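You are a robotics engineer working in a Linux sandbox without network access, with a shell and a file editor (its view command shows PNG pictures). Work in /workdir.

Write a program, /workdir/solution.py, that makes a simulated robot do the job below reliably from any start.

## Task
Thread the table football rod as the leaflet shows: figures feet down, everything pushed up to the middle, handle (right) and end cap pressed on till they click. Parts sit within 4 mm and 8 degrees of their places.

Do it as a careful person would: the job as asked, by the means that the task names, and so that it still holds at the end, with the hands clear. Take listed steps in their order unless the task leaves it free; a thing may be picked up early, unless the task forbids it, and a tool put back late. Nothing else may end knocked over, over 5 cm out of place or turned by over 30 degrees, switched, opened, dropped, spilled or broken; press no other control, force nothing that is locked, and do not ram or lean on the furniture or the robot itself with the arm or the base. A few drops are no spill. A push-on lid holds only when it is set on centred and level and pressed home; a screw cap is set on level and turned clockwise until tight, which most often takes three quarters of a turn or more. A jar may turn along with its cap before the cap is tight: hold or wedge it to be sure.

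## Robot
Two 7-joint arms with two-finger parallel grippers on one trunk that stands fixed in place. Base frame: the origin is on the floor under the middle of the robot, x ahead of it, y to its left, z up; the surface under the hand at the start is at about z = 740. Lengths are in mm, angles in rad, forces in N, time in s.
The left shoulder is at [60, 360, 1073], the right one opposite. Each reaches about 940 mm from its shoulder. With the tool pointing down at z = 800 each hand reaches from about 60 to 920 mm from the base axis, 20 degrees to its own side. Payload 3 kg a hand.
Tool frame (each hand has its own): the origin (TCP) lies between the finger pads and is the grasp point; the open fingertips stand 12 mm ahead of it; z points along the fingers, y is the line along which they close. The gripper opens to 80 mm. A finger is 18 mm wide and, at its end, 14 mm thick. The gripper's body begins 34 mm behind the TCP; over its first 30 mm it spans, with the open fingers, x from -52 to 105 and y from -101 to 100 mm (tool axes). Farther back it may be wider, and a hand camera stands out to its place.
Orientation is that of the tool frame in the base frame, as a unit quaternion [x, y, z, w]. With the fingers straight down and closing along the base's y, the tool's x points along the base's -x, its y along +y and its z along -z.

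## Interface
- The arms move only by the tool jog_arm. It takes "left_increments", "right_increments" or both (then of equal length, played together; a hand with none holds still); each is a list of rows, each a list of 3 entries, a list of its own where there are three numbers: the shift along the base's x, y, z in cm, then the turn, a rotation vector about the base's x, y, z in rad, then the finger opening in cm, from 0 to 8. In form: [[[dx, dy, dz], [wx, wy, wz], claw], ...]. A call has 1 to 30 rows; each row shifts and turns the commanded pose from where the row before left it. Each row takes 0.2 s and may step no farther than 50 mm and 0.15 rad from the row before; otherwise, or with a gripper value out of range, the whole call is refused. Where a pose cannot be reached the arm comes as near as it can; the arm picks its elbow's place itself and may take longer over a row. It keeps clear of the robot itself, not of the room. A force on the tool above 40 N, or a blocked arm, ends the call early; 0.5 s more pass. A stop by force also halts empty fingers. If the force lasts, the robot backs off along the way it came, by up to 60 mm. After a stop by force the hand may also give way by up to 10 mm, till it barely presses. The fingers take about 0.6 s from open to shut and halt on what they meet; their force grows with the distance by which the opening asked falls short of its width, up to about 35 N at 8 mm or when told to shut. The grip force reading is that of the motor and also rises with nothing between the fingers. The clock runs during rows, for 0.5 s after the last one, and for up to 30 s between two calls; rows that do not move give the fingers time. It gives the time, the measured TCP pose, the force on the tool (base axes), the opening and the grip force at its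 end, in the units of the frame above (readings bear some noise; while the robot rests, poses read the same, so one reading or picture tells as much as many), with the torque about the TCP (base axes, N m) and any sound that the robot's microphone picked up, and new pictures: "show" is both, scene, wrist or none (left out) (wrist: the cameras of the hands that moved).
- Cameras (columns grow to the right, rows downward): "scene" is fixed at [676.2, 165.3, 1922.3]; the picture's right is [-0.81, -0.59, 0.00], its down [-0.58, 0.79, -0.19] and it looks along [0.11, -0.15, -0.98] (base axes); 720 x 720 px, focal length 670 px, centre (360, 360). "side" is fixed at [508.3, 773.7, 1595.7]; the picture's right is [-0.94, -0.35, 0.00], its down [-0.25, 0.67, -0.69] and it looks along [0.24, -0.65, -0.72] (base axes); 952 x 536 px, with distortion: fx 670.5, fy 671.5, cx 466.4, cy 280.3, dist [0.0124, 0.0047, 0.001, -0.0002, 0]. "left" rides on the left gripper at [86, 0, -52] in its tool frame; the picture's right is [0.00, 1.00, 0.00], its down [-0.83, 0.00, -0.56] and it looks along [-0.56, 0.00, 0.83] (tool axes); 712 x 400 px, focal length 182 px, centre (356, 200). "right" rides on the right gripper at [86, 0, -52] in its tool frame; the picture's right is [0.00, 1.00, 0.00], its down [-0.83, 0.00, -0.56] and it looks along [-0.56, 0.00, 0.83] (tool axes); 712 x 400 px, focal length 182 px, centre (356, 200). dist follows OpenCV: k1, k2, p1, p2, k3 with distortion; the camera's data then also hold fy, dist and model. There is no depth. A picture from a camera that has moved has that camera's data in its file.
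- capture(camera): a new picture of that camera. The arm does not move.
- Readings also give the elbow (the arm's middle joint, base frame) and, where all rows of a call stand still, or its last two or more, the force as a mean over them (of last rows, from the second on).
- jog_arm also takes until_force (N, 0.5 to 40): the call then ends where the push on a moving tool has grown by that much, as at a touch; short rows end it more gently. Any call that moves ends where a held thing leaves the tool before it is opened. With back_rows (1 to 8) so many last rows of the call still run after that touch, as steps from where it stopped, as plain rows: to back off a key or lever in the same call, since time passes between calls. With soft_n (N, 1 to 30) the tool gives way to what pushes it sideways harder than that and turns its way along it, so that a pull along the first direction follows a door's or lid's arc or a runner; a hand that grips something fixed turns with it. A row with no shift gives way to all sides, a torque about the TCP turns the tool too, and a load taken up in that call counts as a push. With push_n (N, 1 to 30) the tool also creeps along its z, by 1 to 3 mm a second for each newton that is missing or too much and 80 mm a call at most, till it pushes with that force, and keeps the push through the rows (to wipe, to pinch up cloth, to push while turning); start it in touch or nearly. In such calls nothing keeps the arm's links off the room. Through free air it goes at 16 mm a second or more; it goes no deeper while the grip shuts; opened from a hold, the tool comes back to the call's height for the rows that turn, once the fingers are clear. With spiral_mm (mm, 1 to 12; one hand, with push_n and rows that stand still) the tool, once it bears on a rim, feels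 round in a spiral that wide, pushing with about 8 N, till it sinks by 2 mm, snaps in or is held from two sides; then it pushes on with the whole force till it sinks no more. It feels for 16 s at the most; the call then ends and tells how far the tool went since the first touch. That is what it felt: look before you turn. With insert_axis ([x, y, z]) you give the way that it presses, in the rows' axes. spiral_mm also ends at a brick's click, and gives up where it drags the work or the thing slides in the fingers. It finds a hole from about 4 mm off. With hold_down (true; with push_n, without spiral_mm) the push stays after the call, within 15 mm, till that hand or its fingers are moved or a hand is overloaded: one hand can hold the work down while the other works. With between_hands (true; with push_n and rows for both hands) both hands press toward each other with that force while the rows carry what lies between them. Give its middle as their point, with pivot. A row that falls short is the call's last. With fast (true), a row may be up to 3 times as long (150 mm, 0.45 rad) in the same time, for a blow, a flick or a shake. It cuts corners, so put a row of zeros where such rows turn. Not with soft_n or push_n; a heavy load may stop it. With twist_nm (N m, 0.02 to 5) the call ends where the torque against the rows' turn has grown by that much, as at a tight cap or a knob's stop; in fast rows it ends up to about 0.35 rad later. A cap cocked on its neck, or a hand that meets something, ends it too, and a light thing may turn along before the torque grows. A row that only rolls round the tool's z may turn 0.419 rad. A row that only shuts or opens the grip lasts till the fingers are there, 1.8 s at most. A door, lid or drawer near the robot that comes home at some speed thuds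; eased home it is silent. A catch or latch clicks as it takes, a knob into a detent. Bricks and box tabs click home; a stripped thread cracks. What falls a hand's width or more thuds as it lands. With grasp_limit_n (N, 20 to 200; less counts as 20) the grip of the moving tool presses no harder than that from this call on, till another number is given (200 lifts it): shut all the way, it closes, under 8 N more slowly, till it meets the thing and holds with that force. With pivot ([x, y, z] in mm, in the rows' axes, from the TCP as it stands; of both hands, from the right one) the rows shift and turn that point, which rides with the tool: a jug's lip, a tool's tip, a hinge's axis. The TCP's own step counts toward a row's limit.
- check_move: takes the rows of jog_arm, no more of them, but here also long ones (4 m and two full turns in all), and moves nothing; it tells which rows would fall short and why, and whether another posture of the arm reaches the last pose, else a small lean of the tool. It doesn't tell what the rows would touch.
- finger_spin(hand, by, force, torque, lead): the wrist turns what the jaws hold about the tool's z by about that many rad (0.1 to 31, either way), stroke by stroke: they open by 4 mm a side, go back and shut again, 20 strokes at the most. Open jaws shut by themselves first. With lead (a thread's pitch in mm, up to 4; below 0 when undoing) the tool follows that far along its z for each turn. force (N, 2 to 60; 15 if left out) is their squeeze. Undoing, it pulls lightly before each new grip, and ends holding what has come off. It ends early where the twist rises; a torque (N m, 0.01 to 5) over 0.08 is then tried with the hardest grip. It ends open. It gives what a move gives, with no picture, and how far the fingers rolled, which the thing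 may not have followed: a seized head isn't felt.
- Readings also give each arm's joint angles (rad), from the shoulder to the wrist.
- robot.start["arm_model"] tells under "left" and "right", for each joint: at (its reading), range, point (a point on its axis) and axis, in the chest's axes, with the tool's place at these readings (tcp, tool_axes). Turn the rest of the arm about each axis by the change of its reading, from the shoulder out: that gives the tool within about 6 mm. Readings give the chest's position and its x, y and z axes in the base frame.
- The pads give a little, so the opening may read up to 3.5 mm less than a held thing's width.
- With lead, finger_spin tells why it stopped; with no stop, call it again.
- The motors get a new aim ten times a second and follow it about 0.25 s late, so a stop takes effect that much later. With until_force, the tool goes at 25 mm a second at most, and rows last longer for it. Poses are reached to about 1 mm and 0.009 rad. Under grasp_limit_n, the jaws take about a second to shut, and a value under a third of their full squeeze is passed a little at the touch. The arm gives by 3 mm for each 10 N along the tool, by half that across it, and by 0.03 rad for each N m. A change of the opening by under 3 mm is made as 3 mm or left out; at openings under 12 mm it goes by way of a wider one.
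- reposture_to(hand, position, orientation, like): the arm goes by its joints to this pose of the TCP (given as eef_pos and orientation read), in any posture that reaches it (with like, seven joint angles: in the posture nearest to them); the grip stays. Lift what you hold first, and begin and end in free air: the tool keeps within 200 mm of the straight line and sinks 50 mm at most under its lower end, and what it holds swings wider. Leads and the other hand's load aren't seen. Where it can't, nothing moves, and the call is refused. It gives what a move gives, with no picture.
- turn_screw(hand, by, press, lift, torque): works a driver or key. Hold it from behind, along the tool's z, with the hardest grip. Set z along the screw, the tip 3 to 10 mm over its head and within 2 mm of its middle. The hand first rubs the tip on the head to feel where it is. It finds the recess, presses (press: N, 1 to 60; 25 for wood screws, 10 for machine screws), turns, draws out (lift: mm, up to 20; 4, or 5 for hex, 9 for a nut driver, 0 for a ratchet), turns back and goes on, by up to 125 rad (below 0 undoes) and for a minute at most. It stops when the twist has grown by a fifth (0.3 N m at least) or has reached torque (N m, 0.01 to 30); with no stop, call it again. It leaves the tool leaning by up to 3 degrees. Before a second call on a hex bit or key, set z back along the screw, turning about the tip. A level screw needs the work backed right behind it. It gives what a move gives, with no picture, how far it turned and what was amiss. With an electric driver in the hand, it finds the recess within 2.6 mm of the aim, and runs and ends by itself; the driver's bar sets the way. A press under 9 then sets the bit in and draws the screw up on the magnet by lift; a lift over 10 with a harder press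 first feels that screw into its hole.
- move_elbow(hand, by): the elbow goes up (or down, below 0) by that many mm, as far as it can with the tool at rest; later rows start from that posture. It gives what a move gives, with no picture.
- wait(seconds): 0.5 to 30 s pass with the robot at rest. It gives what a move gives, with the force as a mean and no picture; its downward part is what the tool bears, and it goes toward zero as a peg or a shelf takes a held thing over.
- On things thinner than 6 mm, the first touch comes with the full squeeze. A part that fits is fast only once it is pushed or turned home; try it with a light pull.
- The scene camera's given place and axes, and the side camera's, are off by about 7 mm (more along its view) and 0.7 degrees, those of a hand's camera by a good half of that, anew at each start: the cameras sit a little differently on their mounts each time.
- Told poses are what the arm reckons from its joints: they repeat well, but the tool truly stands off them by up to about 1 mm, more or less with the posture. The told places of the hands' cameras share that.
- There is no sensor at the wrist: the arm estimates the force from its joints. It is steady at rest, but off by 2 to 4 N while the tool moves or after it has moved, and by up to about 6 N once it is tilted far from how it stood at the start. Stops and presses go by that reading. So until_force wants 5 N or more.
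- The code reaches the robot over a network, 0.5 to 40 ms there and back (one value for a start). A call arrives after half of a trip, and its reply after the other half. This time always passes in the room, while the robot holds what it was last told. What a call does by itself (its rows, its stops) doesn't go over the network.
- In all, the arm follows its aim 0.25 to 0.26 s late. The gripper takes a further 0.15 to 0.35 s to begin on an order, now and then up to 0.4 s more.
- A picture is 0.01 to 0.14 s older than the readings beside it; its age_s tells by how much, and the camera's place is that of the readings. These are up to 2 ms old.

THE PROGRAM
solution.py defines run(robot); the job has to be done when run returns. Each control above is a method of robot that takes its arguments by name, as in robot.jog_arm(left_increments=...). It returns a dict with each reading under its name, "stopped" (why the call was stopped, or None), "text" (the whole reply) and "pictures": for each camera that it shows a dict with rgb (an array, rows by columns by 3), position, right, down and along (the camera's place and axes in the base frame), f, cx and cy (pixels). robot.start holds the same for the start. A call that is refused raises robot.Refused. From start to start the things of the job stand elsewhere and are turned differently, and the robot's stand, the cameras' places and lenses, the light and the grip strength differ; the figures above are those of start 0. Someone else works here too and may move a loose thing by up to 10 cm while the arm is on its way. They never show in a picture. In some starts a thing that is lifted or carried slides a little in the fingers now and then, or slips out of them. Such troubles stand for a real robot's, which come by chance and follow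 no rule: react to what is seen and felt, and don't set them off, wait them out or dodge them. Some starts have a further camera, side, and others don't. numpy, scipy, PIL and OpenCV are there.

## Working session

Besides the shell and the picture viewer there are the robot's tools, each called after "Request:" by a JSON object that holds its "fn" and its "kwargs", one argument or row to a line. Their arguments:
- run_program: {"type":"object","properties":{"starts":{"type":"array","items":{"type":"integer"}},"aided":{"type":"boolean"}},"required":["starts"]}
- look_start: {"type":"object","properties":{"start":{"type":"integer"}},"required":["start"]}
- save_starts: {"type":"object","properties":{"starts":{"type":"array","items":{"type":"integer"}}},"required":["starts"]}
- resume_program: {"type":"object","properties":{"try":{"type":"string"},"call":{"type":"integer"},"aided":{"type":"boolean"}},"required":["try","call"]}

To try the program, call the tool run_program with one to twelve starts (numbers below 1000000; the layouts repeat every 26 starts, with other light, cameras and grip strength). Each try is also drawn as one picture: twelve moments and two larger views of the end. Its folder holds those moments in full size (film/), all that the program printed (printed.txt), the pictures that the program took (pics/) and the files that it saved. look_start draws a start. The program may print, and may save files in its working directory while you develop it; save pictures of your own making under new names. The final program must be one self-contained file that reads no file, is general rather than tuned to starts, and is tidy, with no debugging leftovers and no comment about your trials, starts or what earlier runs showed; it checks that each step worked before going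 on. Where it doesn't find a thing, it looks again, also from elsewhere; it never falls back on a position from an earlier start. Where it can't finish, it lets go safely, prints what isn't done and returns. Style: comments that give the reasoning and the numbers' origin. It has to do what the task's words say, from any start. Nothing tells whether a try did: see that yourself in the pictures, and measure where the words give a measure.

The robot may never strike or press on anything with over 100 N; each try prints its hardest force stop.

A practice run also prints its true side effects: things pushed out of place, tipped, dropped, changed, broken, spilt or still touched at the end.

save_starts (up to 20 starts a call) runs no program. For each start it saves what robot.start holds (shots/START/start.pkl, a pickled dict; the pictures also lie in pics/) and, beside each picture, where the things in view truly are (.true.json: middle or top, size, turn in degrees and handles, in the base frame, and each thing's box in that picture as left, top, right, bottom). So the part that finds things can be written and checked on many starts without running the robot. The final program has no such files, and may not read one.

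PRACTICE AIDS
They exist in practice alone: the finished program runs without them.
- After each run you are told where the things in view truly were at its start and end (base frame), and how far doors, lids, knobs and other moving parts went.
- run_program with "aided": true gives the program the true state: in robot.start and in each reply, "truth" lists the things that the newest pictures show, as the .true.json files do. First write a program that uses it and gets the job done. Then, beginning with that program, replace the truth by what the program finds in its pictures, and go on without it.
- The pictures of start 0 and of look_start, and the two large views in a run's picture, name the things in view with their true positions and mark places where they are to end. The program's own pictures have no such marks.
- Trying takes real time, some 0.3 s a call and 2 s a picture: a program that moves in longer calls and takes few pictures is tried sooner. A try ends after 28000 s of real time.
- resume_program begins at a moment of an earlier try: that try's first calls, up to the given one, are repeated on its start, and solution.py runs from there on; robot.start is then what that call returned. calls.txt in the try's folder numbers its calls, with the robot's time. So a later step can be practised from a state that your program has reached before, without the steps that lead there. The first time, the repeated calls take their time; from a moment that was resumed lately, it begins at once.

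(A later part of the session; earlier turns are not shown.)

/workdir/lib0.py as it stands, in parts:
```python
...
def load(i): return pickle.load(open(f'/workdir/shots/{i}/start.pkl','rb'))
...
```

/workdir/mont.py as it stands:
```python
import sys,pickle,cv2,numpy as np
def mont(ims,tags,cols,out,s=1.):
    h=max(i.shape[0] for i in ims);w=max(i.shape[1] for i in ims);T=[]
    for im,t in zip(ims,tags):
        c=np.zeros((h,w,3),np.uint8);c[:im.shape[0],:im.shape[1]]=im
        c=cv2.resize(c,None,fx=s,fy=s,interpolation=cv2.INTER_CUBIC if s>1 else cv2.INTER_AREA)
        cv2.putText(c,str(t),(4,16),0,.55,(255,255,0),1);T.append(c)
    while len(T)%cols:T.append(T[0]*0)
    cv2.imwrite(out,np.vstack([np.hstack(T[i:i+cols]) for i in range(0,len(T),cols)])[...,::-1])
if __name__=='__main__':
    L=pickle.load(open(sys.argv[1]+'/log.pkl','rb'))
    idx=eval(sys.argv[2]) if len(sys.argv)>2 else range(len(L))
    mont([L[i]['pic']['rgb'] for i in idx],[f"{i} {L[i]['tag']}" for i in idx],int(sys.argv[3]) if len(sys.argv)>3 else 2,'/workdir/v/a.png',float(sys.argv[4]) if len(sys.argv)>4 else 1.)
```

Request:
{"fn": "run_program", "kwargs": {
  "starts": [1],
  "aided": true
}}

```text
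start 1: the program ran to its end; ended at 51 s after 39 calls; force stops 0; side effects: rod right player is still touched; picture: runs/006_start1/film.png
truly, at the start (base frame, mm): football figure middle [690.0, 42.0, 800.0], turned -86.0 degrees; spacer tube middle [616.0, -7.0, 759.0], turned -86.0 degrees; football figure middle [693.0, -17.0, 800.0], turned -86.0 degrees; nylon washer middle [697.0, -72.0, 763.0], turned -86.0 degrees; buffer spring middle [623.0, -122.0, 758.0], turned -86.0 degrees; nylon washer middle [699.0, -119.0, 763.0], turned -86.0 degrees; rubber bumper middle [628.0, -190.0, 762.0], turned -86.0 degrees; rod bearing middle [631.0, -252.0, 765.0], turned -86.0 degrees; football figure middle [685.0, 180.0, 800.0], turned -92.0 degrees; spacer tube middle [611.0, 227.0, 759.0], turned -92.0 degrees; football figure middle [687.0, 240.0, 800.0], turned -92.0 degrees; nylon washer middle [689.0, 294.0, 763.0], turned -92.0 degrees; buffer spring middle [614.0, 342.0, 758.0], turned -92.0 degrees; nylon washer middle [690.0, 341.0, 763.0], turned -92.0 degrees; rubber bumper middle [617.0, 410.0, 762.0], turned -92.0 degrees; rod bearing middle [619.0, 472.0, 765.0], turned -92.0 degrees
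truly, at the end (base frame, mm): football figure middle [820.0, -300.0, 835.0], turned -90.0 degrees; spacer tube middle [616.0, -7.0, 759.0], turned -86.0 degrees; football figure middle [693.0, -17.0, 800.0], turned -86.0 degrees; nylon washer middle [697.0, -72.0, 763.0], turned -86.0 degrees; buffer spring middle [623.0, -122.0, 758.0], turned -86.0 degrees; nylon washer middle [699.0, -119.0, 763.0], turned -86.0 degrees; rubber bumper middle [628.0, -190.0, 762.0], turned -86.0 degrees; rod bearing middle [631.0, -252.0, 765.0], turned -86.0 degrees; football figure middle [685.0, 180.0, 800.0], turned -92.0 degrees; spacer tube middle [611.0, 227.0, 759.0], turned -92.0 degrees; football figure middle [687.0, 240.0, 800.0], turned -92.0 degrees; nylon washer middle [689.0, 294.0, 763.0], turned -92.0 degrees; buffer spring middle [614.0, 342.0, 758.0], turned -92.0 degrees; nylon washer middle [690.0, 341.0, 763.0], turned -92.0 degrees; rubber bumper middle [617.0, 410.0, 762.0], turned -92.0 degrees; rod bearing middle [619.0, 472.0, 765.0], turned -92.0 degrees
.2  885.1] f=[-1.4 -0.6 -2.2] tq=[ 0.11 -0.14  0.09] w=30.0 gf=0.1 stop=None []
.fine t=14.9 p=[ 820.1 -290.1  858.1] f=[-1.1 -0.6 -0.3] tq=[ 0.03 -0.16  0.  ] w=30.0 gf=0.0 stop=None []
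g20 t=16.4 p=[ 820.  -290.1  858.2] f=[-1.1 -0.5 -0.3] tq=[ 0.03 -0.16 -0.01] w=20.0 gf=0.1 stop=None []
g16 t=17.9 p=[ 820.1 -290.1  858.2] f=[-1.1 -0.5 -0.3] tq=[ 0.03 -0.16 -0.01] w=16.0 gf=0.0 stop=None []
g0 t=19.2 p=[ 820.1 -290.1  858.2] f=[-0.6 -0.6 -0.3] tq=[ 0.06 -0.22  0.  ] w=13.8 gf=30.1 stop=None []
 t=20.8 p=[ 820.2 -290.   858.2] f=[-1.  -0.5 -0.3] tq=[ 0.03 -0.15  0.01] w=29.8 gf=0.1 stop=None []
 t=21.9 p=[ 820.1 -290.1  949. ] f=[-0.4  0.2 -1.5] tq=[-0.01 -0.05  0.05] w=44.8 gf=0.0 stop=None []
 t=24.4 p=[689.7  42.  900.7] f=[-1.8 -1.  -2. ] tq=[ 0.09 -0.05 -0.05] w=44.8 gf=0.0 stop=None []
.fine t=25.7 p=[690.   42.4 824. ] f=[-0.9 -1.1 -2.1] tq=[0.18 0.05 0.07] w=44.8 gf=0.1 stop=None []
.fine t=26.8 p=[690.   42.3 824. ] f=[-1.1 -1.2 -2.2] tq=[0.18 0.06 0.07] w=44.8 gf=0.1 stop=None []
.fine t=27.9 p=[690.1  41.5 824. ] f=[-2.1  0.2 -1.9] tq=[ 0.07 -0.04  0.16] w=44.8 gf=0.1 stop=None []
.fine t=29.0 p=[690.   41.4 824.3] f=[-3.1 -1.2 -0.7] tq=[ 0.2  -0.18  0.07] w=44.8 gf=0.1 stop=None []
grip t=31.0 p=[690.   42.5 824. ] f=[-1.2 -0.8 -1.7] tq=[ 0.1  -0.01  0.13] w=25.5 gf=29.8 stop=None []
lift t=31.9 p=[689.9  42.3 843.3] f=[-1.9 -1.2 -2.4] tq=[ 0.11 -0.1  -0.01] w=25.5 gf=30.1 stop=None []
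 t=33.0 p=[690.4  41.6 930.7] f=[-1.6 -2.4 -1.3] tq=[ 0.09 -0.08 -0.04] w=25.5 gf=29.4 stop=None []
 t=35.5 p=[ 760.3 -349.7  929.2] f=[-1.2 -0.6 -3. ] tq=[ 0.07 -0.17  0.06] w=25.5 gf=29.9 stop=None []
 t=36.4 p=[ 819.8 -351.1  880.6] f=[-2.  -1.4 -2. ] tq=[ 0.16 -0.21  0.05] w=25.5 gf=30.4 stop=None []
.fine t=37.5 p=[ 819.9 -337.6  857.7] f=[-0.6 -2.3 -2.6] tq=[ 0.19 -0.06  0.02] w=25.5 gf=30.0 stop=None []
.fine t=38.6 p=[ 819.9 -337.7  857.9] f=[-0.6 -2.2 -2.6] tq=[ 0.19 -0.07  0.02] w=25.5 gf=30.4 stop=None []
.fine t=39.8 p=[ 820.3 -338.3  857.6] f=[-1.2 -1.2 -1.7] tq=[ 0.09 -0.1  -0.05] w=25.5 gf=29.6 stop=None []
.fine t=40.9 p=[ 820.3 -338.1  858.4] f=[-1.6 -1.1 -1.8] tq=[ 0.11 -0.08 -0.02] w=25.5 gf=29.5 stop=None []
 t=43.4 p=[680.4 -99.6 999.7] f=[ 0.1  0.7 -1.9] tq=[-0.01  0.08 -0.12] w=80.0 gf=0.0 stop=None []
 t=46.3 p=[600.  199.2 999.2] f=[0.9 0.8 0.4] tq=[-0.13  0.03 -0.03] w=80.0 gf=0.0 stop=None []
thread t=50.8 p=[ 819.7 -299.7  858.8] f=[-1.9 -0.9 -0.6] tq=[ 0.   -0.2   0.13] w=25.5 gf=29.9 stop=None []
([820.0, -300.0, 835.0], -90.0, 0)
```

```bash
cd /workdir; grep -E "^top" runs/006_start1/printed.txt | cut -c1-150; cat > crop.py <<'E'
import sys,pickle,cv2
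from mont import mont
L=pickle.load(open(sys.argv[1]+'/log.pkl','rb'))
idx=eval(sys.argv[2]);x0,y0,x1,y1=eval(sys.argv[3])
mont([L[i]['pic']['rgb'][y0:y1,x0:x1] for i in idx],[f"{i} {L[i]['tag']}" for i in idx],int(sys.argv[4]),'/workdir/v/a.png',float(sys.argv[5]))
E
python3 crop.py runs/006_start1 '[0,1,2,3,4,6]' '266,120,446,390' 3 2.6
```

```text
top t=11.6 p=[ 820.8 -290.2  874.3] f=[-2.  -0.8 -1.7] tq=[ 0.08 -0.16  0.07] w=0.0 gf=23.6 stop=stopped in row 10 (right hand): the force on the tool
```

View /workdir/v/a.png

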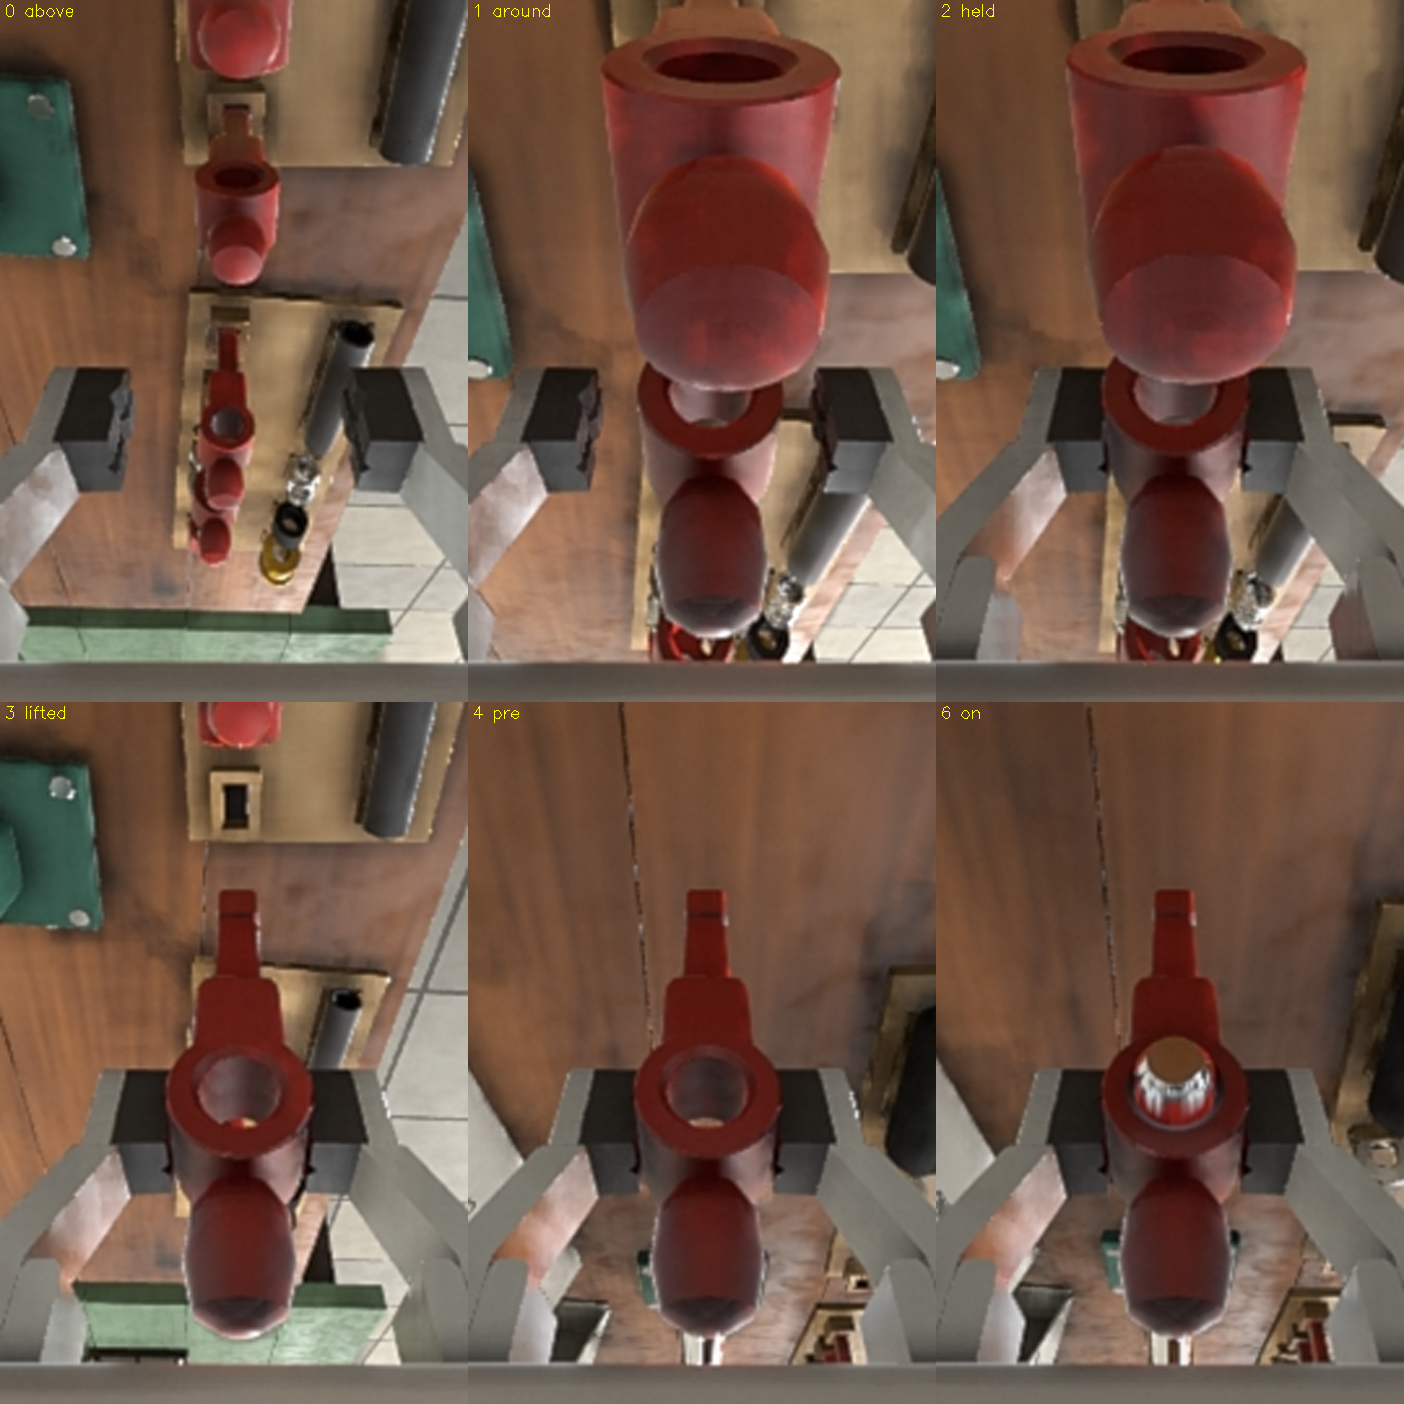

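```bash
cd /workdir; cat > base.py <<'E'
import numpy as np, pickle
from scipy.spatial.transform import Rotation as Rot
np.set_printoptions(precision=1,suppress=True,linewidth=200)
def ori(xdir_deg,pitch=0,roll=0):
    a=np.radians(xdir_deg); x=np.array([np.cos(a),np.sin(a),0]); z=np.array([0,0,-1.]); y=np.cross(z,x)
    R=np.c_[x,y,z]
    return R@Rot.from_euler('X',roll,degrees=True).as_matrix()@Rot.from_euler('Y',-pitch,degrees=True).as_matrix()
LOG=[]
STD={'time','left_eef_pos','left_orientation','left_contact_force','left_wrist_torque','left_gripper_width','left_grip_force','left_joint angles','left_elbow','right_eef_pos','right_orientation','right_contact_force','right_wrist_torque','right_gripper_width','right_grip_force','right_joint angles','right_elbow','chest position','chest axes','truth','pictures','text','stopped'}
class Arm:
    def __init__(s,robot,h):
        s.r=robot;s.h=h;s.take(robot.start);s.g=s.w;s.c=s.p.copy();s.C=s.R.copy()
    def take(s,o):
        s.o=o;s.p=np.array(o[s.h+'_eef_pos']);s.R=Rot.from_quat(o[s.h+'_orientation']).as_matrix()
        s.f=np.array(o[s.h+'_contact_force']);s.w=o[s.h+'_gripper_width'];s.t=np.array(o[s.h+'_wrist_torque'])
    def go(s,p=None,R=None,g=None,step=40,n=1,tag='',still=0,**k):
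        p=s.c if p is None else np.array(p,float);R=s.C if R is None else R
        if g is not None: s.g=g
        d=p-s.c;w=Rot.from_matrix(R@s.C.T).as_rotvec();G=float(np.clip(s.g/10,0,8))
        n=int(max(n,np.ceil(np.linalg.norm(d)/step),np.ceil(np.linalg.norm(w)/.13)))
        o=s.r.jog_arm(**{s.h+'_increments':[[list(d/n/10),list(w/n),G]]*n+[[[0,0,0],[0,0,0],G]]*still},**k);s.take(o)
        if not o['stopped']: s.c=p.copy();s.C=R
        elif "row's line" in o['stopped'] and d@d>0:
            u=(s.p-s.c)@d/(d@d);s.c=s.c+u*d;s.C=Rot.from_rotvec(w*u).as_matrix()@s.C
        else: s.c=s.p.copy();s.C=s.R.copy()
        if tag or o['stopped']:
            ex=[l for l in o['text'].split('\n') if l.split(':')[0] not in STD and 'joints allow' not in l]
            print(f"{tag} t={o['time']:.1f} c={s.c} p={s.p} f={s.f} tq={np.round(s.t*100)} w={s.w} gf={o[s.h+'_grip_force']}",[e[:170] for e in ex])
        return o
    def sync(s): s.c=s.p.copy();s.C=s.R.copy()
    def snap(s,tag,cam=None):
        o=s.r.capture(camera=cam or s.h)
        pic=o['pictures'][cam or s.h]
        LOG.append(dict(tag=tag,pic=pic,p=s.p.copy(),R=s.R.copy(),w=s.w,hand=s.h,truth=o.get('truth')))
        dump()
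        return o.get('truth')
def dump(): pickle.dump(LOG,open('log.pkl','wb'))
def near(t,p):
    x=min(t,key=lambda x:np.linalg.norm(np.array(x['centre'])-p)); return x['name'],x['centre'],x['yaw'],x['tilt']
E
cat > e4.py <<'E'
def run(robot):
    a=Arm(robot,'right')
    t=robot.start['truth'];P=np.array([x['centre'] for x in t[:8]])
    ax=(P[5]-P[0])+(P[7]-P[1]);ax[2]=0;ax/=np.linalg.norm(ax);n=np.array([-ax[1],ax[0],0]);o=P[0]*[1,1,0]
    yaw=np.degrees(np.arctan2(ax[1],ax[0]))
    parts=[('fig',0,0,822,12,24,26),('tube',10,-76,758.5,23,116,21),('fig',60,0,822,12,24,26),('washer',115,0,763.5,2.5,5,31),('spring',160,-76,758.5,20,40,21),('washer',162,0,763.5,2.5,5,31),('bumper',228,-76,762.5,11,22,29),('bearing',290,-76,765.5,15,30,35),('handle',260,0,764.5,53,108,33)]
    a.go([700,-200,1000],ori(yaw))
    y=22
    for i,(name,s,nn,z,lead,L,D) in enumerate(parts):
        c=o+s*ax+nn*n;up=2 if name=='fig' else max(0,762.5-z)
        a.go(c+[0,0,920],ori(yaw),g=D+16)
        a.go(c+[0,0,z+up+30],step=30); a.go(c+[0,0,z+up],step=10,until_force=8,tag=name+' down'); a.snap(name+' around')
        a.go(g=0,n=3,tag='grip')
        a.go(c+[0,0,z+up+20],step=10); a.go(c+[0,0,950]); tr=a.snap(name+' held'); print(near(tr,a.p))
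        R=ori(-90,0,20 if name=='tube' else 0);off=-R[:,2]*up
        a.go(np.array([790,-335-lead,950]),R); a.go(np.array([820,-335-lead,856])+off,step=25,still=2,tag='pre')
        a.go(np.array([820,-300-lead,856])+off,step=4,until_force=8,tag='thread')
        if name=='handle':
            a.snap('h on'); break
        end=y-lead if i else -90
        if i==0:
            for d in ([3,0,0],[-3,0,0],[0,0,3],[0,0,-3]):
                p=a.c.copy()
                for k in (1/3,2/3,1): a.go(p+np.array(d)*k,still=2,tag='probe')
                a.go(p)
        a.go(np.array([820,min(end-10,-80),856])+off,step=20,tag='slide')
        if i: a.go(np.array([820,end+5,856])+off,step=4,until_force=7,tag=f'home {end}')
        y-=L
        a.go(g=D+14,n=3); tr=a.snap(name+' placed'); print(near(tr,a.p))
        a.go(a.c-R[:,2]*70)
E
cat base.py e4.py > solution.py
```

```text
(no output)
```

Request:
{"fn": "run_program", "kwargs": {
  "starts": [3],
  "aided": true
}}

```text
start 3: the program crashed; ended at 57 s after 45 calls; force stops 1, the hardest at 55 N; side effects: rod right spacer on the floor; rod right washer on the floor; rod right spring on the floor; rod grip on the floor; picture: runs/007_start3/film.png
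truly, at the start (base frame, mm): football figure middle [691.0, 14.0, 800.0], turned -90.0 degrees; spacer tube middle [615.0, -31.0, 759.0], turned -90.0 degrees; football figure middle [691.0, -46.0, 800.0], turned -90.0 degrees; nylon washer middle [691.0, -101.0, 763.0], turned -90.0 degrees; buffer spring middle [615.0, -146.0, 758.0], turned -90.0 degrees; nylon washer middle [691.0, -148.0, 763.0], turned -90.0 degrees; rubber bumper middle [616.0, -214.0, 762.0], turned -90.0 degrees; rod bearing middle [616.0, -276.0, 765.0], turned -90.0 degrees; football figure middle [712.0, 134.0, 800.0], turned -85.0 degrees; spacer tube middle [632.0, 172.0, 759.0], turned -85.0 degrees; football figure middle [707.0, 194.0, 800.0], turned -85.0 degrees; nylon washer middle [702.0, 249.0, 763.0], turned -85.0 degrees; buffer spring middle [622.0, 287.0, 758.0], turned -85.0 degrees; nylon washer middle [698.0, 295.0, 763.0], turned -85.0 degrees; rubber bumper middle [616.0, 354.0, 762.0], turned -85.0 degrees; rod bearing middle [610.0, 416.0, 765.0], turned -85.0 degrees
truly, at the end (base frame, mm): football figure middle [820.0, -99.0, 834.0], turned -90.0 degrees; spacer tube middle [499.0, -690.0, 11.0], turned 126.0 degrees; football figure middle [739.0, -202.0, 821.0], turned -93.0 degrees; nylon washer middle [-187.0, -318.0, 16.0], turned -73.0 degrees; buffer spring middle [874.0, -651.0, 11.0], turned 51.0 degrees; nylon washer middle [746.0, -304.0, 786.0], turned -93.0 degrees; rubber bumper middle [623.0, -365.0, 754.0], turned 167.0 degrees; rod bearing middle [592.0, -360.0, 755.0], turned 180.0 degrees; football figure middle [712.0, 134.0, 800.0], turned -85.0 degrees; spacer tube middle [632.0, 172.0, 759.0], turned -85.0 degrees; football figure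 middle [707.0, 194.0, 800.0], turned -85.0 degrees; nylon washer middle [702.0, 249.0, 763.0], turned -85.0 degrees; buffer spring middle [622.0, 287.0, 758.0], turned -85.0 degrees; nylon washer middle [698.0, 295.0, 763.0], turned -85.0 degrees; rubber bumper middle [616.0, 354.0, 762.0], turned -85.0 degrees; rod bearing middle [610.0, 416.0, 765.0], turned -85.0 degrees
 [-0.37, 1.7, -1.84]', 'right_mean force: [-2.21, -1.02, 4.97]']
slide t=37.2 c=[ 820. -100.  858.] p=[819.8 -99.3 858.3] f=[ 1.3 -2.   3.2] tq=[32.  5. -7.] w=25.4 gf=41.2 []
('football figure', [820.0, -99.0, 834.0], -90.0, 1)
tube down t=44.8 c=[615.    3.8 762.5] p=[614.4   4.2 761.7] f=[1.  0.6 1.2] tq=[10. 24.  2.] w=37.4 gf=0.0 []
grip t=46.3 c=[615.    3.8 762.5] p=[614.5   4.2 761.8] f=[0.9 0.7 1.4] tq=[11. -2.  6.] w=26.5 gf=40.7 ['left_mean force: [-1.2, -0.85, 0.14]', 'right_mean force: [1.05, 0.52, 1.6]']
('football figure', [690.0, -70.0, 942.0], -91.0, 44)
 t=51.2 c=[ 746.2 -267.8  949.7] p=[ 746.2 -267.8  949.7] f=[ 1.3 -0.2  0.7] tq=[ 31.  26. -18.] w=0.0 gf=28.9 ['stopped in row 9 (right hand): the held thing left the tool; the commanded pose is now the measured one']
pre t=53.4 c=[ 818.6 -358.   859.8] p=[ 818.5 -357.5  859.7] f=[ 0.4 -0.3 -1.1] tq=[23. -2. -5.] w=0.0 gf=28.8 ['left_mean force: [-0.72, -0.23, -2.1]', 'right_mean force: [0.89, -0.42, -1.02]', 'heard: thud, thud, thud, thud']
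thread t=56.0 c=[ 818.6 -328.8  859.8] p=[ 818.2 -328.8  859.9] f=[ 1.4 -1.5 -0.6] tq=[ 35.   2. -22.] w=0.0 gf=29.0 ['heard: thud', "stopped in row 9 (right hand): the force on the tool changed by as much as was asked; the commanded pose now lies on the row's line, as far along as the tool got"]
slide t=57.0 c=[ 819.3 -328.8  860.3] p=[ 819.3 -328.8  860.3] f=[-0.4 -6.3 -0.7] tq=[ 20.   6. -25.] w=0.0 gf=29.2 ['stops so far: 1, the hardest at 55 N', 'stopped in row 3 (right hand): the force on the tool passed its limit at 55 N (the readings are from after the stop); the commanded pose is now the measured one']
Traceback (most recent call last):
  File "solution.py", line 66, in run
    if i: a.go(np.array([820,end+5,856])+off,step=4,until_force=7,tag=f'home {end}')
          ~~~~^^^^^^^^^^^^^^^^^^^^^^^^^^^^^^^^^^^^^^^^^^^^^^^^^^^^^^^^^^^^^^^^^^^^^^
  File "solution.py", line 21, in go
    o=s.r.jog_arm(**{s.h+'_increments':[[list(d/n/10),list(w/n),G]]*n+[[[0,0,0],[0,0,0],G]]*still},**k);s.take(o)
Refused: the rows must be a list of 1 to 30 entries
```

```bash
cd /workdir; head -20 runs/007_start3/printed.txt | cut -c1-130; python3 mont.py runs/007_start3 '[3,4]' 2 1.2
```

```text
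fig down t=7.9 c=[691.  14. 824.] p=[690.7  13.9 823.4] f=[1.1 0.1 0.1] tq=[ 12.  16. -15.] w=42.0 gf=0.0 []
grip t=9.4 c=[691.  14. 824.] p=[690.7  13.9 823.5] f=[ 1.1 -0.2  0.2] tq=[ 14.  17. -16.] w=25.4 gf=41.0 ['left_mean force: [-0.7
('football figure', [691.0, 13.0, 925.0], -90.0, 0)
pre t=15.8 c=[ 820. -347.  858.] p=[ 819.9 -347.2  857.6] f=[ 1.7 -1.  -1.2] tq=[ 1. 27. -7.] w=25.4 gf=41.2 ['left_mean force: [0
thread t=18.1 c=[ 820. -312.  858.] p=[ 820.3 -311.8  858.1] f=[-1.5 -1.6  2.4] tq=[ 14.  -9. -20.] w=25.4 gf=40.5 []
probe t=19.2 c=[ 821. -312.  858.] p=[ 820.3 -311.8  858.1] f=[-1.1 -1.3  2.6] tq=[ 13.  -7. -21.] w=25.4 gf=40.7 ['left_mean forc
probe t=20.4 c=[ 822. -312.  858.] p=[ 820.5 -311.6  858.2] f=[-6.2 -2.4  3.9] tq=[ 11. -11. -19.] w=25.4 gf=40.8 ['left_mean forc
probe t=21.5 c=[ 823. -312.  858.] p=[ 820.5 -311.6  858.2] f=[-9.4 -1.3  4.2] tq=[  7.  -9. -20.] w=25.4 gf=41.0 ['left_mean forc
probe t=23.3 c=[ 819. -312.  858.] p=[ 819.8 -312.   858.4] f=[ 3.9 -0.9  1.4] tq=[ 20.  -7. -19.] w=25.4 gf=41.1 ['left_mean forc
probe t=24.4 c=[ 818. -312.  858.] p=[ 819.7 -312.   858.5] f=[ 5.4 -0.8  0.7] tq=[ 21.  -6. -21.] w=25.4 gf=41.1 ['left_mean forc
probe t=25.6 c=[ 817. -312.  858.] p=[ 819.7 -312.   858.5] f=[10.8 -0.5 -0.6] tq=[ 18.  -7. -18.] w=25.4 gf=41.5 ['left_mean forc
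probe t=27.4 c=[ 820. -312.  859.] p=[ 820.  -312.3  858.3] f=[ 0.5 -0.9  0.2] tq=[ 18.   0. -16.] w=25.4 gf=41.2 ['left_mean forc
probe t=28.5 c=[ 820. -312.  860.] p=[ 819.8 -312.5  859. ] f=[-0.1 -1.  -1. ] tq=[ 27.  -2. -17.] w=25.4 gf=41.2 ['left_mean forc
probe t=29.6 c=[ 820. -312.  861.] p=[ 819.9 -312.5  859. ] f=[ 0.6 -0.9 -3.1] tq=[ 26.   2. -17.] w=25.4 gf=41.4 ['left_mean forc
probe t=31.5 c=[ 820. -312.  857.] p=[ 820.2 -312.2  858.1] f=[-0.5 -1.   1.8] tq=[ 24.  -4. -18.] w=25.4 gf=41.1 ['left_mean forc
probe t=32.6 c=[ 820. -312.  856.] p=[ 820.2 -312.2  858.1] f=[-1.3 -1.   3.1] tq=[ 25.  -5. -18.] w=25.4 gf=40.7 ['left_mean forc
probe t=33.7 c=[ 820. -312.  855.] p=[ 820.3 -312.2  858.1] f=[-2.4 -1.1  4.9] tq=[ 24.  -4. -20.] w=25.4 gf=40.6 ['left_mean forc
slide t=37.2 c=[ 820. -100.  858.] p=[819.8 -99.3 858.3] f=[ 1.3 -2.   3.2] tq=[32.  5. -7.] w=25.4 gf=41.2 []
('football figure', [820.0, -99.0, 834.0], -90.0, 1)
tube down t=44.8 c=[615.    3.8 762.5] p=[614.4   4.2 761.7] f=[1.  0.6 1.2] tq=[10. 24.  2.] w=37.4 gf=0.0 []
```

View /workdir/v/a.png

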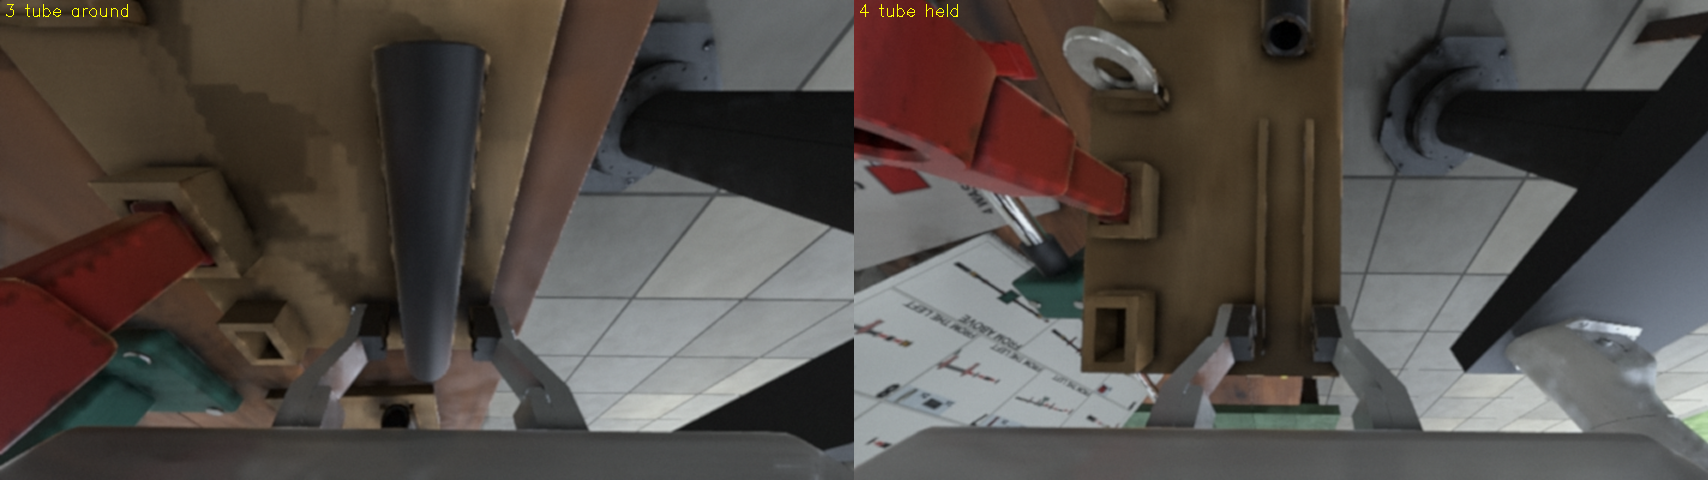

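```bash
cd /workdir; sed -i "s/'text','stopped'}/'text','stopped','left_mean force','right_mean force'}/" base.py
python3 - <<'E'
import re
s=open('/workdir/base.py').read()
s=s.replace("""        o=s.r.jog_arm(""","""        if n+still>30:
            m=(n+1)//2; o=s.go(s.c+d*m/n,Rot.from_rotvec(w*m/n).as_matrix()@s.C,step=step,**k)
            return o if o['stopped'] else s.go(p,R,step=step,tag=tag,still=still,**k)
        o=s.r.jog_arm(""")
open('/workdir/base.py','w').write(s)
E
cat > e5.py <<'E'
def run(robot):
    a=Arm(robot,'right'); b=Arm(robot,'left')
    t=robot.start['truth']
    for a,k,parts in [(a,0,[('board',200,-38,0),('washer',162,0,33),('spring',160,-76,23),('bumper',228,-76,31),('bearing',290,-76,37),('bearing waist',290,-76,30),('handle',260,0,35)]),(b,1,[('board',200,-38,0),('cap',262,0,27)])]:
        P=np.array([x['centre'] for x in t[8*k:8*k+8]])
        ax=(P[5]-P[0])+(P[7]-P[1]);ax[2]=0;ax/=np.linalg.norm(ax);n=np.array([-ax[1],ax[0],0]);n*=np.sign(n[0]);o=P[0]*[1,1,0]
        yaw=np.degrees(np.arctan2(ax[1],ax[0]))
        a.go(o+200*ax-38*n+[0,0,1000],ori(yaw))
        for name,s,nn,g in parts:
            c=o+s*ax+nn*n
            a.go(c+[0,0,830],g=g,n=4); a.go(c+[0,0,790],step=15,still=1); a.snap(name)
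            a.go(c+[0,0,755],step=2,until_force=5,tag=name)
            a.go(c+[0,0,830])
        # side views
        a.go(c+[0,0,950],g=80)
        for s in (150,260):
            a.go(o+s*ax-60*n+[0,0,950],ori(180,0)); a.go(o+s*ax-60*n+[0,0,840],ori(180,20)); a.snap('side')
            a.go(o+s*ax-60*n+[0,0,950])
        a.go([550,-250+500*k,1050],ori(180))
E
cat base.py e5.py > solution.py
```

```text
(no output)
```

Request:
{"fn": "run_program", "kwargs": {
  "starts": [3],
  "aided": true
}}

```text
start 3: the program ran to its end; ended at 98 s after 67 calls; force stops 0; side effects: none; picture: runs/008_start3/film.png
truly, at the start (base frame, mm): football figure middle [691.0, 14.0, 800.0], turned -90.0 degrees; spacer tube middle [615.0, -31.0, 759.0], turned -90.0 degrees; football figure middle [691.0, -46.0, 800.0], turned -90.0 degrees; nylon washer middle [691.0, -101.0, 763.0], turned -90.0 degrees; buffer spring middle [615.0, -146.0, 758.0], turned -90.0 degrees; nylon washer middle [691.0, -148.0, 763.0], turned -90.0 degrees; rubber bumper middle [616.0, -214.0, 762.0], turned -90.0 degrees; rod bearing middle [616.0, -276.0, 765.0], turned -90.0 degrees; football figure middle [712.0, 134.0, 800.0], turned -85.0 degrees; spacer tube middle [632.0, 172.0, 759.0], turned -85.0 degrees; football figure middle [707.0, 194.0, 800.0], turned -85.0 degrees; nylon washer middle [702.0, 249.0, 763.0], turned -85.0 degrees; buffer spring middle [622.0, 287.0, 758.0], turned -85.0 degrees; nylon washer middle [698.0, 295.0, 763.0], turned -85.0 degrees; rubber bumper middle [616.0, 354.0, 762.0], turned -85.0 degrees; rod bearing middle [610.0, 416.0, 765.0], turned -85.0 degrees
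truly, at the end (base frame, mm): football figure middle [691.0, 14.0, 800.0], turned -90.0 degrees; spacer tube middle [615.0, -31.0, 759.0], turned -90.0 degrees; football figure middle [691.0, -46.0, 800.0], turned -90.0 degrees; nylon washer middle [691.0, -101.0, 764.0], turned -90.0 degrees; buffer spring middle [615.0, -146.0, 758.0], turned -90.0 degrees; nylon washer middle [691.0, -148.0, 764.0], turned -90.0 degrees; rubber bumper middle [615.0, -214.0, 763.0], turned -90.0 degrees; rod bearing middle [615.0, -276.0, 766.0], turned -90.0 degrees; football figure middle [712.0, 134.0, 800.0], turned -85.0 degrees; spacer tube middle [632.0, 172.0, 759.0], turned -85.0 degrees; football figure middle [707.0, 194.0, 800.0], turned -85.0 degrees; nylon washer middle [702.0, 249.0, 763.0], turned -85.0 degrees; buffer spring middle [622.0, 287.0, 758.0], turned -85.0 degrees; nylon washer middle [698.0, 295.0, 763.0], turned -85.0 degrees; rubber bumper middle [616.0, 354.0, 762.0], turned -85.0 degrees; rod bearing middle [610.0, 416.0, 765.0], turned -85.0 degrees
186.1  760.4] p=[ 653.  -186.1  760.4] f=[ 0.4 -0.7  0.4] tq=[ 21.  22. -20.] w=0.0 gf=28.0 ["stopped in row 18 (right hand): the force on the tool changed by as much as was asked; the commanded pose now lies on the row's line, as far along as the tool got"]
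washer t=17.9 c=[ 691.4 -148.   760.5] p=[ 691.4 -148.1  760.5] f=[0.2 0.2 0.3] tq=[16. 10. -6.] w=33.0 gf=0.0 ["stopped in row 18 (right hand): the force on the tool changed by as much as was asked; the commanded pose now lies on the row's line, as far along as the tool got"]
spring t=25.1 c=[ 615.4 -146.2  764.7] p=[ 615.3 -146.1  764.7] f=[ 1.  -1.2  0.8] tq=[26. 14. -6.] w=23.0 gf=0.0 ["stopped in row 16 (right hand): the force on the tool changed by as much as was asked; the commanded pose now lies on the row's line, as far along as the tool got"]
bumper t=32.8 c=[ 615.6 -214.2  760.5] p=[ 615.6 -213.6  760.5] f=[ 1.2 -1.5  0. ] tq=[16.  9.  0.] w=30.9 gf=0.0 ["stopped in row 18 (right hand): the force on the tool changed by as much as was asked; the commanded pose now lies on the row's line, as far along as the tool got"]
bearing t=40.4 c=[ 615.7 -276.2  760.6] p=[ 615.2 -276.4  760.6] f=[ 0.9 -0.6  0.1] tq=[ 10.  12. -11.] w=37.1 gf=0.1 ["stopped in row 18 (right hand): the force on the tool changed by as much as was asked; the commanded pose now lies on the row's line, as far along as the tool got"]
bearing waist t=48.0 c=[ 615.7 -276.2  764.5] p=[ 615.  -275.9  764.5] f=[1.1 0.4 0.6] tq=[ 3. 13.  0.] w=30.0 gf=0.1 ["stopped in row 15 (right hand): the force on the tool changed by as much as was asked; the commanded pose now lies on the row's line, as far along as the tool got"]
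handle t=55.8 c=[ 691.6 -246.   760.3] p=[ 691.1 -246.6  760.3] f=[ 1.2  1.1 -0.1] tq=[-10.  11.  -6.] w=35.0 gf=0.0 ["stopped in row 18 (right hand): the force on the tool changed by as much as was asked; the commanded pose now lies on the row's line, as far along as the tool got"]
board t=78.0 c=[656.4 329.9 760.2] p=[656.6 329.6 760.2] f=[-1.  -1.8 -0.4] tq=[ 27. -19.  12.] w=0.0 gf=31.4 ["stopped in row 18 (left hand): the force on the tool changed by as much as was asked; the commanded pose now lies on the row's line, as far along as the tool got"]
cap t=85.3 c=[688.8 395.  764.3] p=[689.4 395.  764.3] f=[-0.2 -1.9 -0.9] tq=[13. -3. 24.] w=27.0 gf=0.0 ["stopped in row 16 (left hand): the force on the tool changed by as much as was asked; the commanded pose now lies on the row's line, as far along as the tool got"]
```

```bash
cd /workdir; python3 - <<'E'
import pickle,cv2,numpy as np
from mont import mont
L=pickle.load(open('runs/008_start3/log.pkl','rb'))
idx=[1,2,3,4,6,10]
ims=[L[i]['pic']['rgb'][100:340,276:436] for i in idx]
mont(ims,[L[i]['tag'] for i in idx],6,'v/b.png',1.9)
mont([L[i]['pic']['rgb'][60:300,100:612] for i in (7,8,11,12)],'abcd',2,'v/a.png',1.78)
a=cv2.imread('v/a.png');b=cv2.imread('v/b.png');w=min(a.shape[1],b.shape[1]);cv2.imwrite('v/a.png',np.vstack([a[:,:w],b[:,:w]]))
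E
```

```text
(no output)
```

View /workdir/v/a.png

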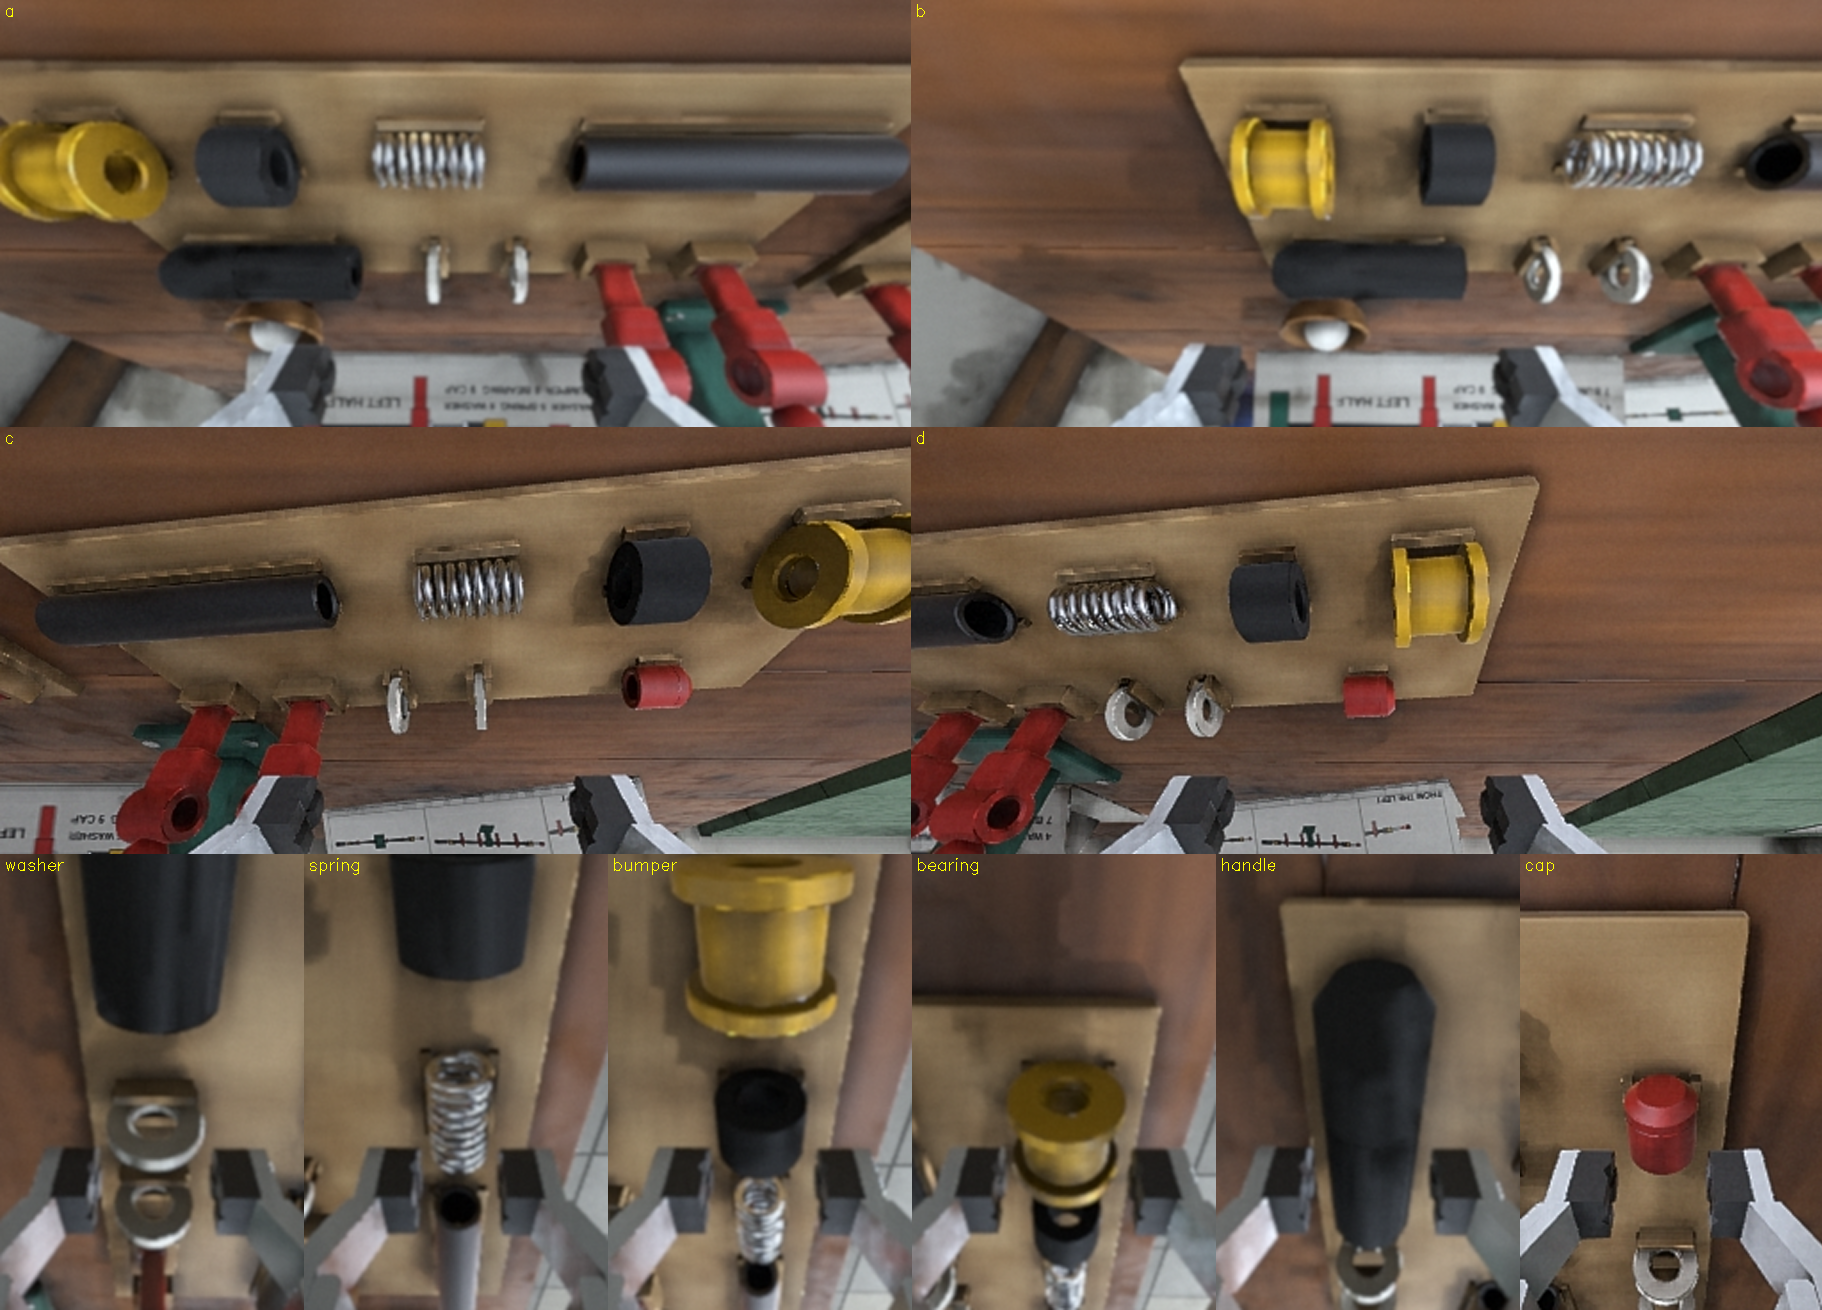

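```bash
cd /workdir; cat > e4.py <<'E'
def run(robot):
    a=Arm(robot,'right')
    t=robot.start['truth'];P=np.array([x['centre'] for x in t[:8]])
    ax=(P[5]-P[0])+(P[7]-P[1]);ax[2]=0;ax/=np.linalg.norm(ax);n=np.array([-ax[1],ax[0],0]);o=P[0]*[1,1,0]
    yaw=np.degrees(np.arctan2(ax[1],ax[0]))
    parts=[('fig',0,0,820,12,24,26),('tube',10,-76,758.5,23,116,21),('fig',60,0,820,12,24,26),('washer',115,0,763.5,2.5,5,31),('spring',160,-76,758.5,20,40,21),('washer',162,0,763.5,2.5,5,31),('bumper',230,-76,762.5,13,22,29),('bearing',302,-76,765.5,27,30,35),('handle',260,0,764.5,53,108,33)]
    a.go([700,-200,1000],ori(yaw))
    y=22
    for i,(name,s,nn,z,lead,L,D) in enumerate(parts):
        c=o+s*ax+nn*n;up=4 if name=='fig' else 766.5-z
        a.go(c+[0,0,920],ori(yaw),g=D+16)
        a.go(c+[0,0,z+up+30],step=30); a.go(c+[0,0,z+up],step=10,until_force=8,still=1)
        a.go(g=0,n=3,tag=name+' grip'); up=a.p[2]-z
        a.go(c+[0,0,z+up+20],step=10); a.go(c+[0,0,950]); tr=a.snap(name+' held'); print(near(tr,a.p))
        R=ori(-90,0,20 if name=='tube' else 0);off=-R[:,2]*up
        a.go(np.array([790,-335-lead,950]),R); a.go(np.array([820,-335-lead,855])+off,step=25,still=2)
        o_=a.go(np.array([820,-300-lead,855])+off,step=4,until_force=8,tag='thread')
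        if o_['stopped']: return
        if name=='handle':
            a.snap('h on')
            for k in range(5):
                o_=a.go(a.c+[0,10,0],step=2,until_force=20,tag='press')
                if o_['stopped']: break
            a.snap('h pressed')
            break
        end=y-lead if i else -90
        a.go(np.array([820,min(end-10,-120),855])+off,step=20,tag='slide')
        if i: a.go(np.array([820,end+5,855])+off,step=5,until_force=8,tag=f'home {end}')
        y-=L
        a.go(g=D+14,n=3); tr=a.snap(name+' placed'); print(near(tr,a.p))
        a.go(a.c-R[:,2]*70)
E
sed -i 's/\[e\[:170\] for e in ex\]/[e[:75] for e in ex]/' base.py
cat base.py e4.py > solution.py
```

```text
(no output)
```

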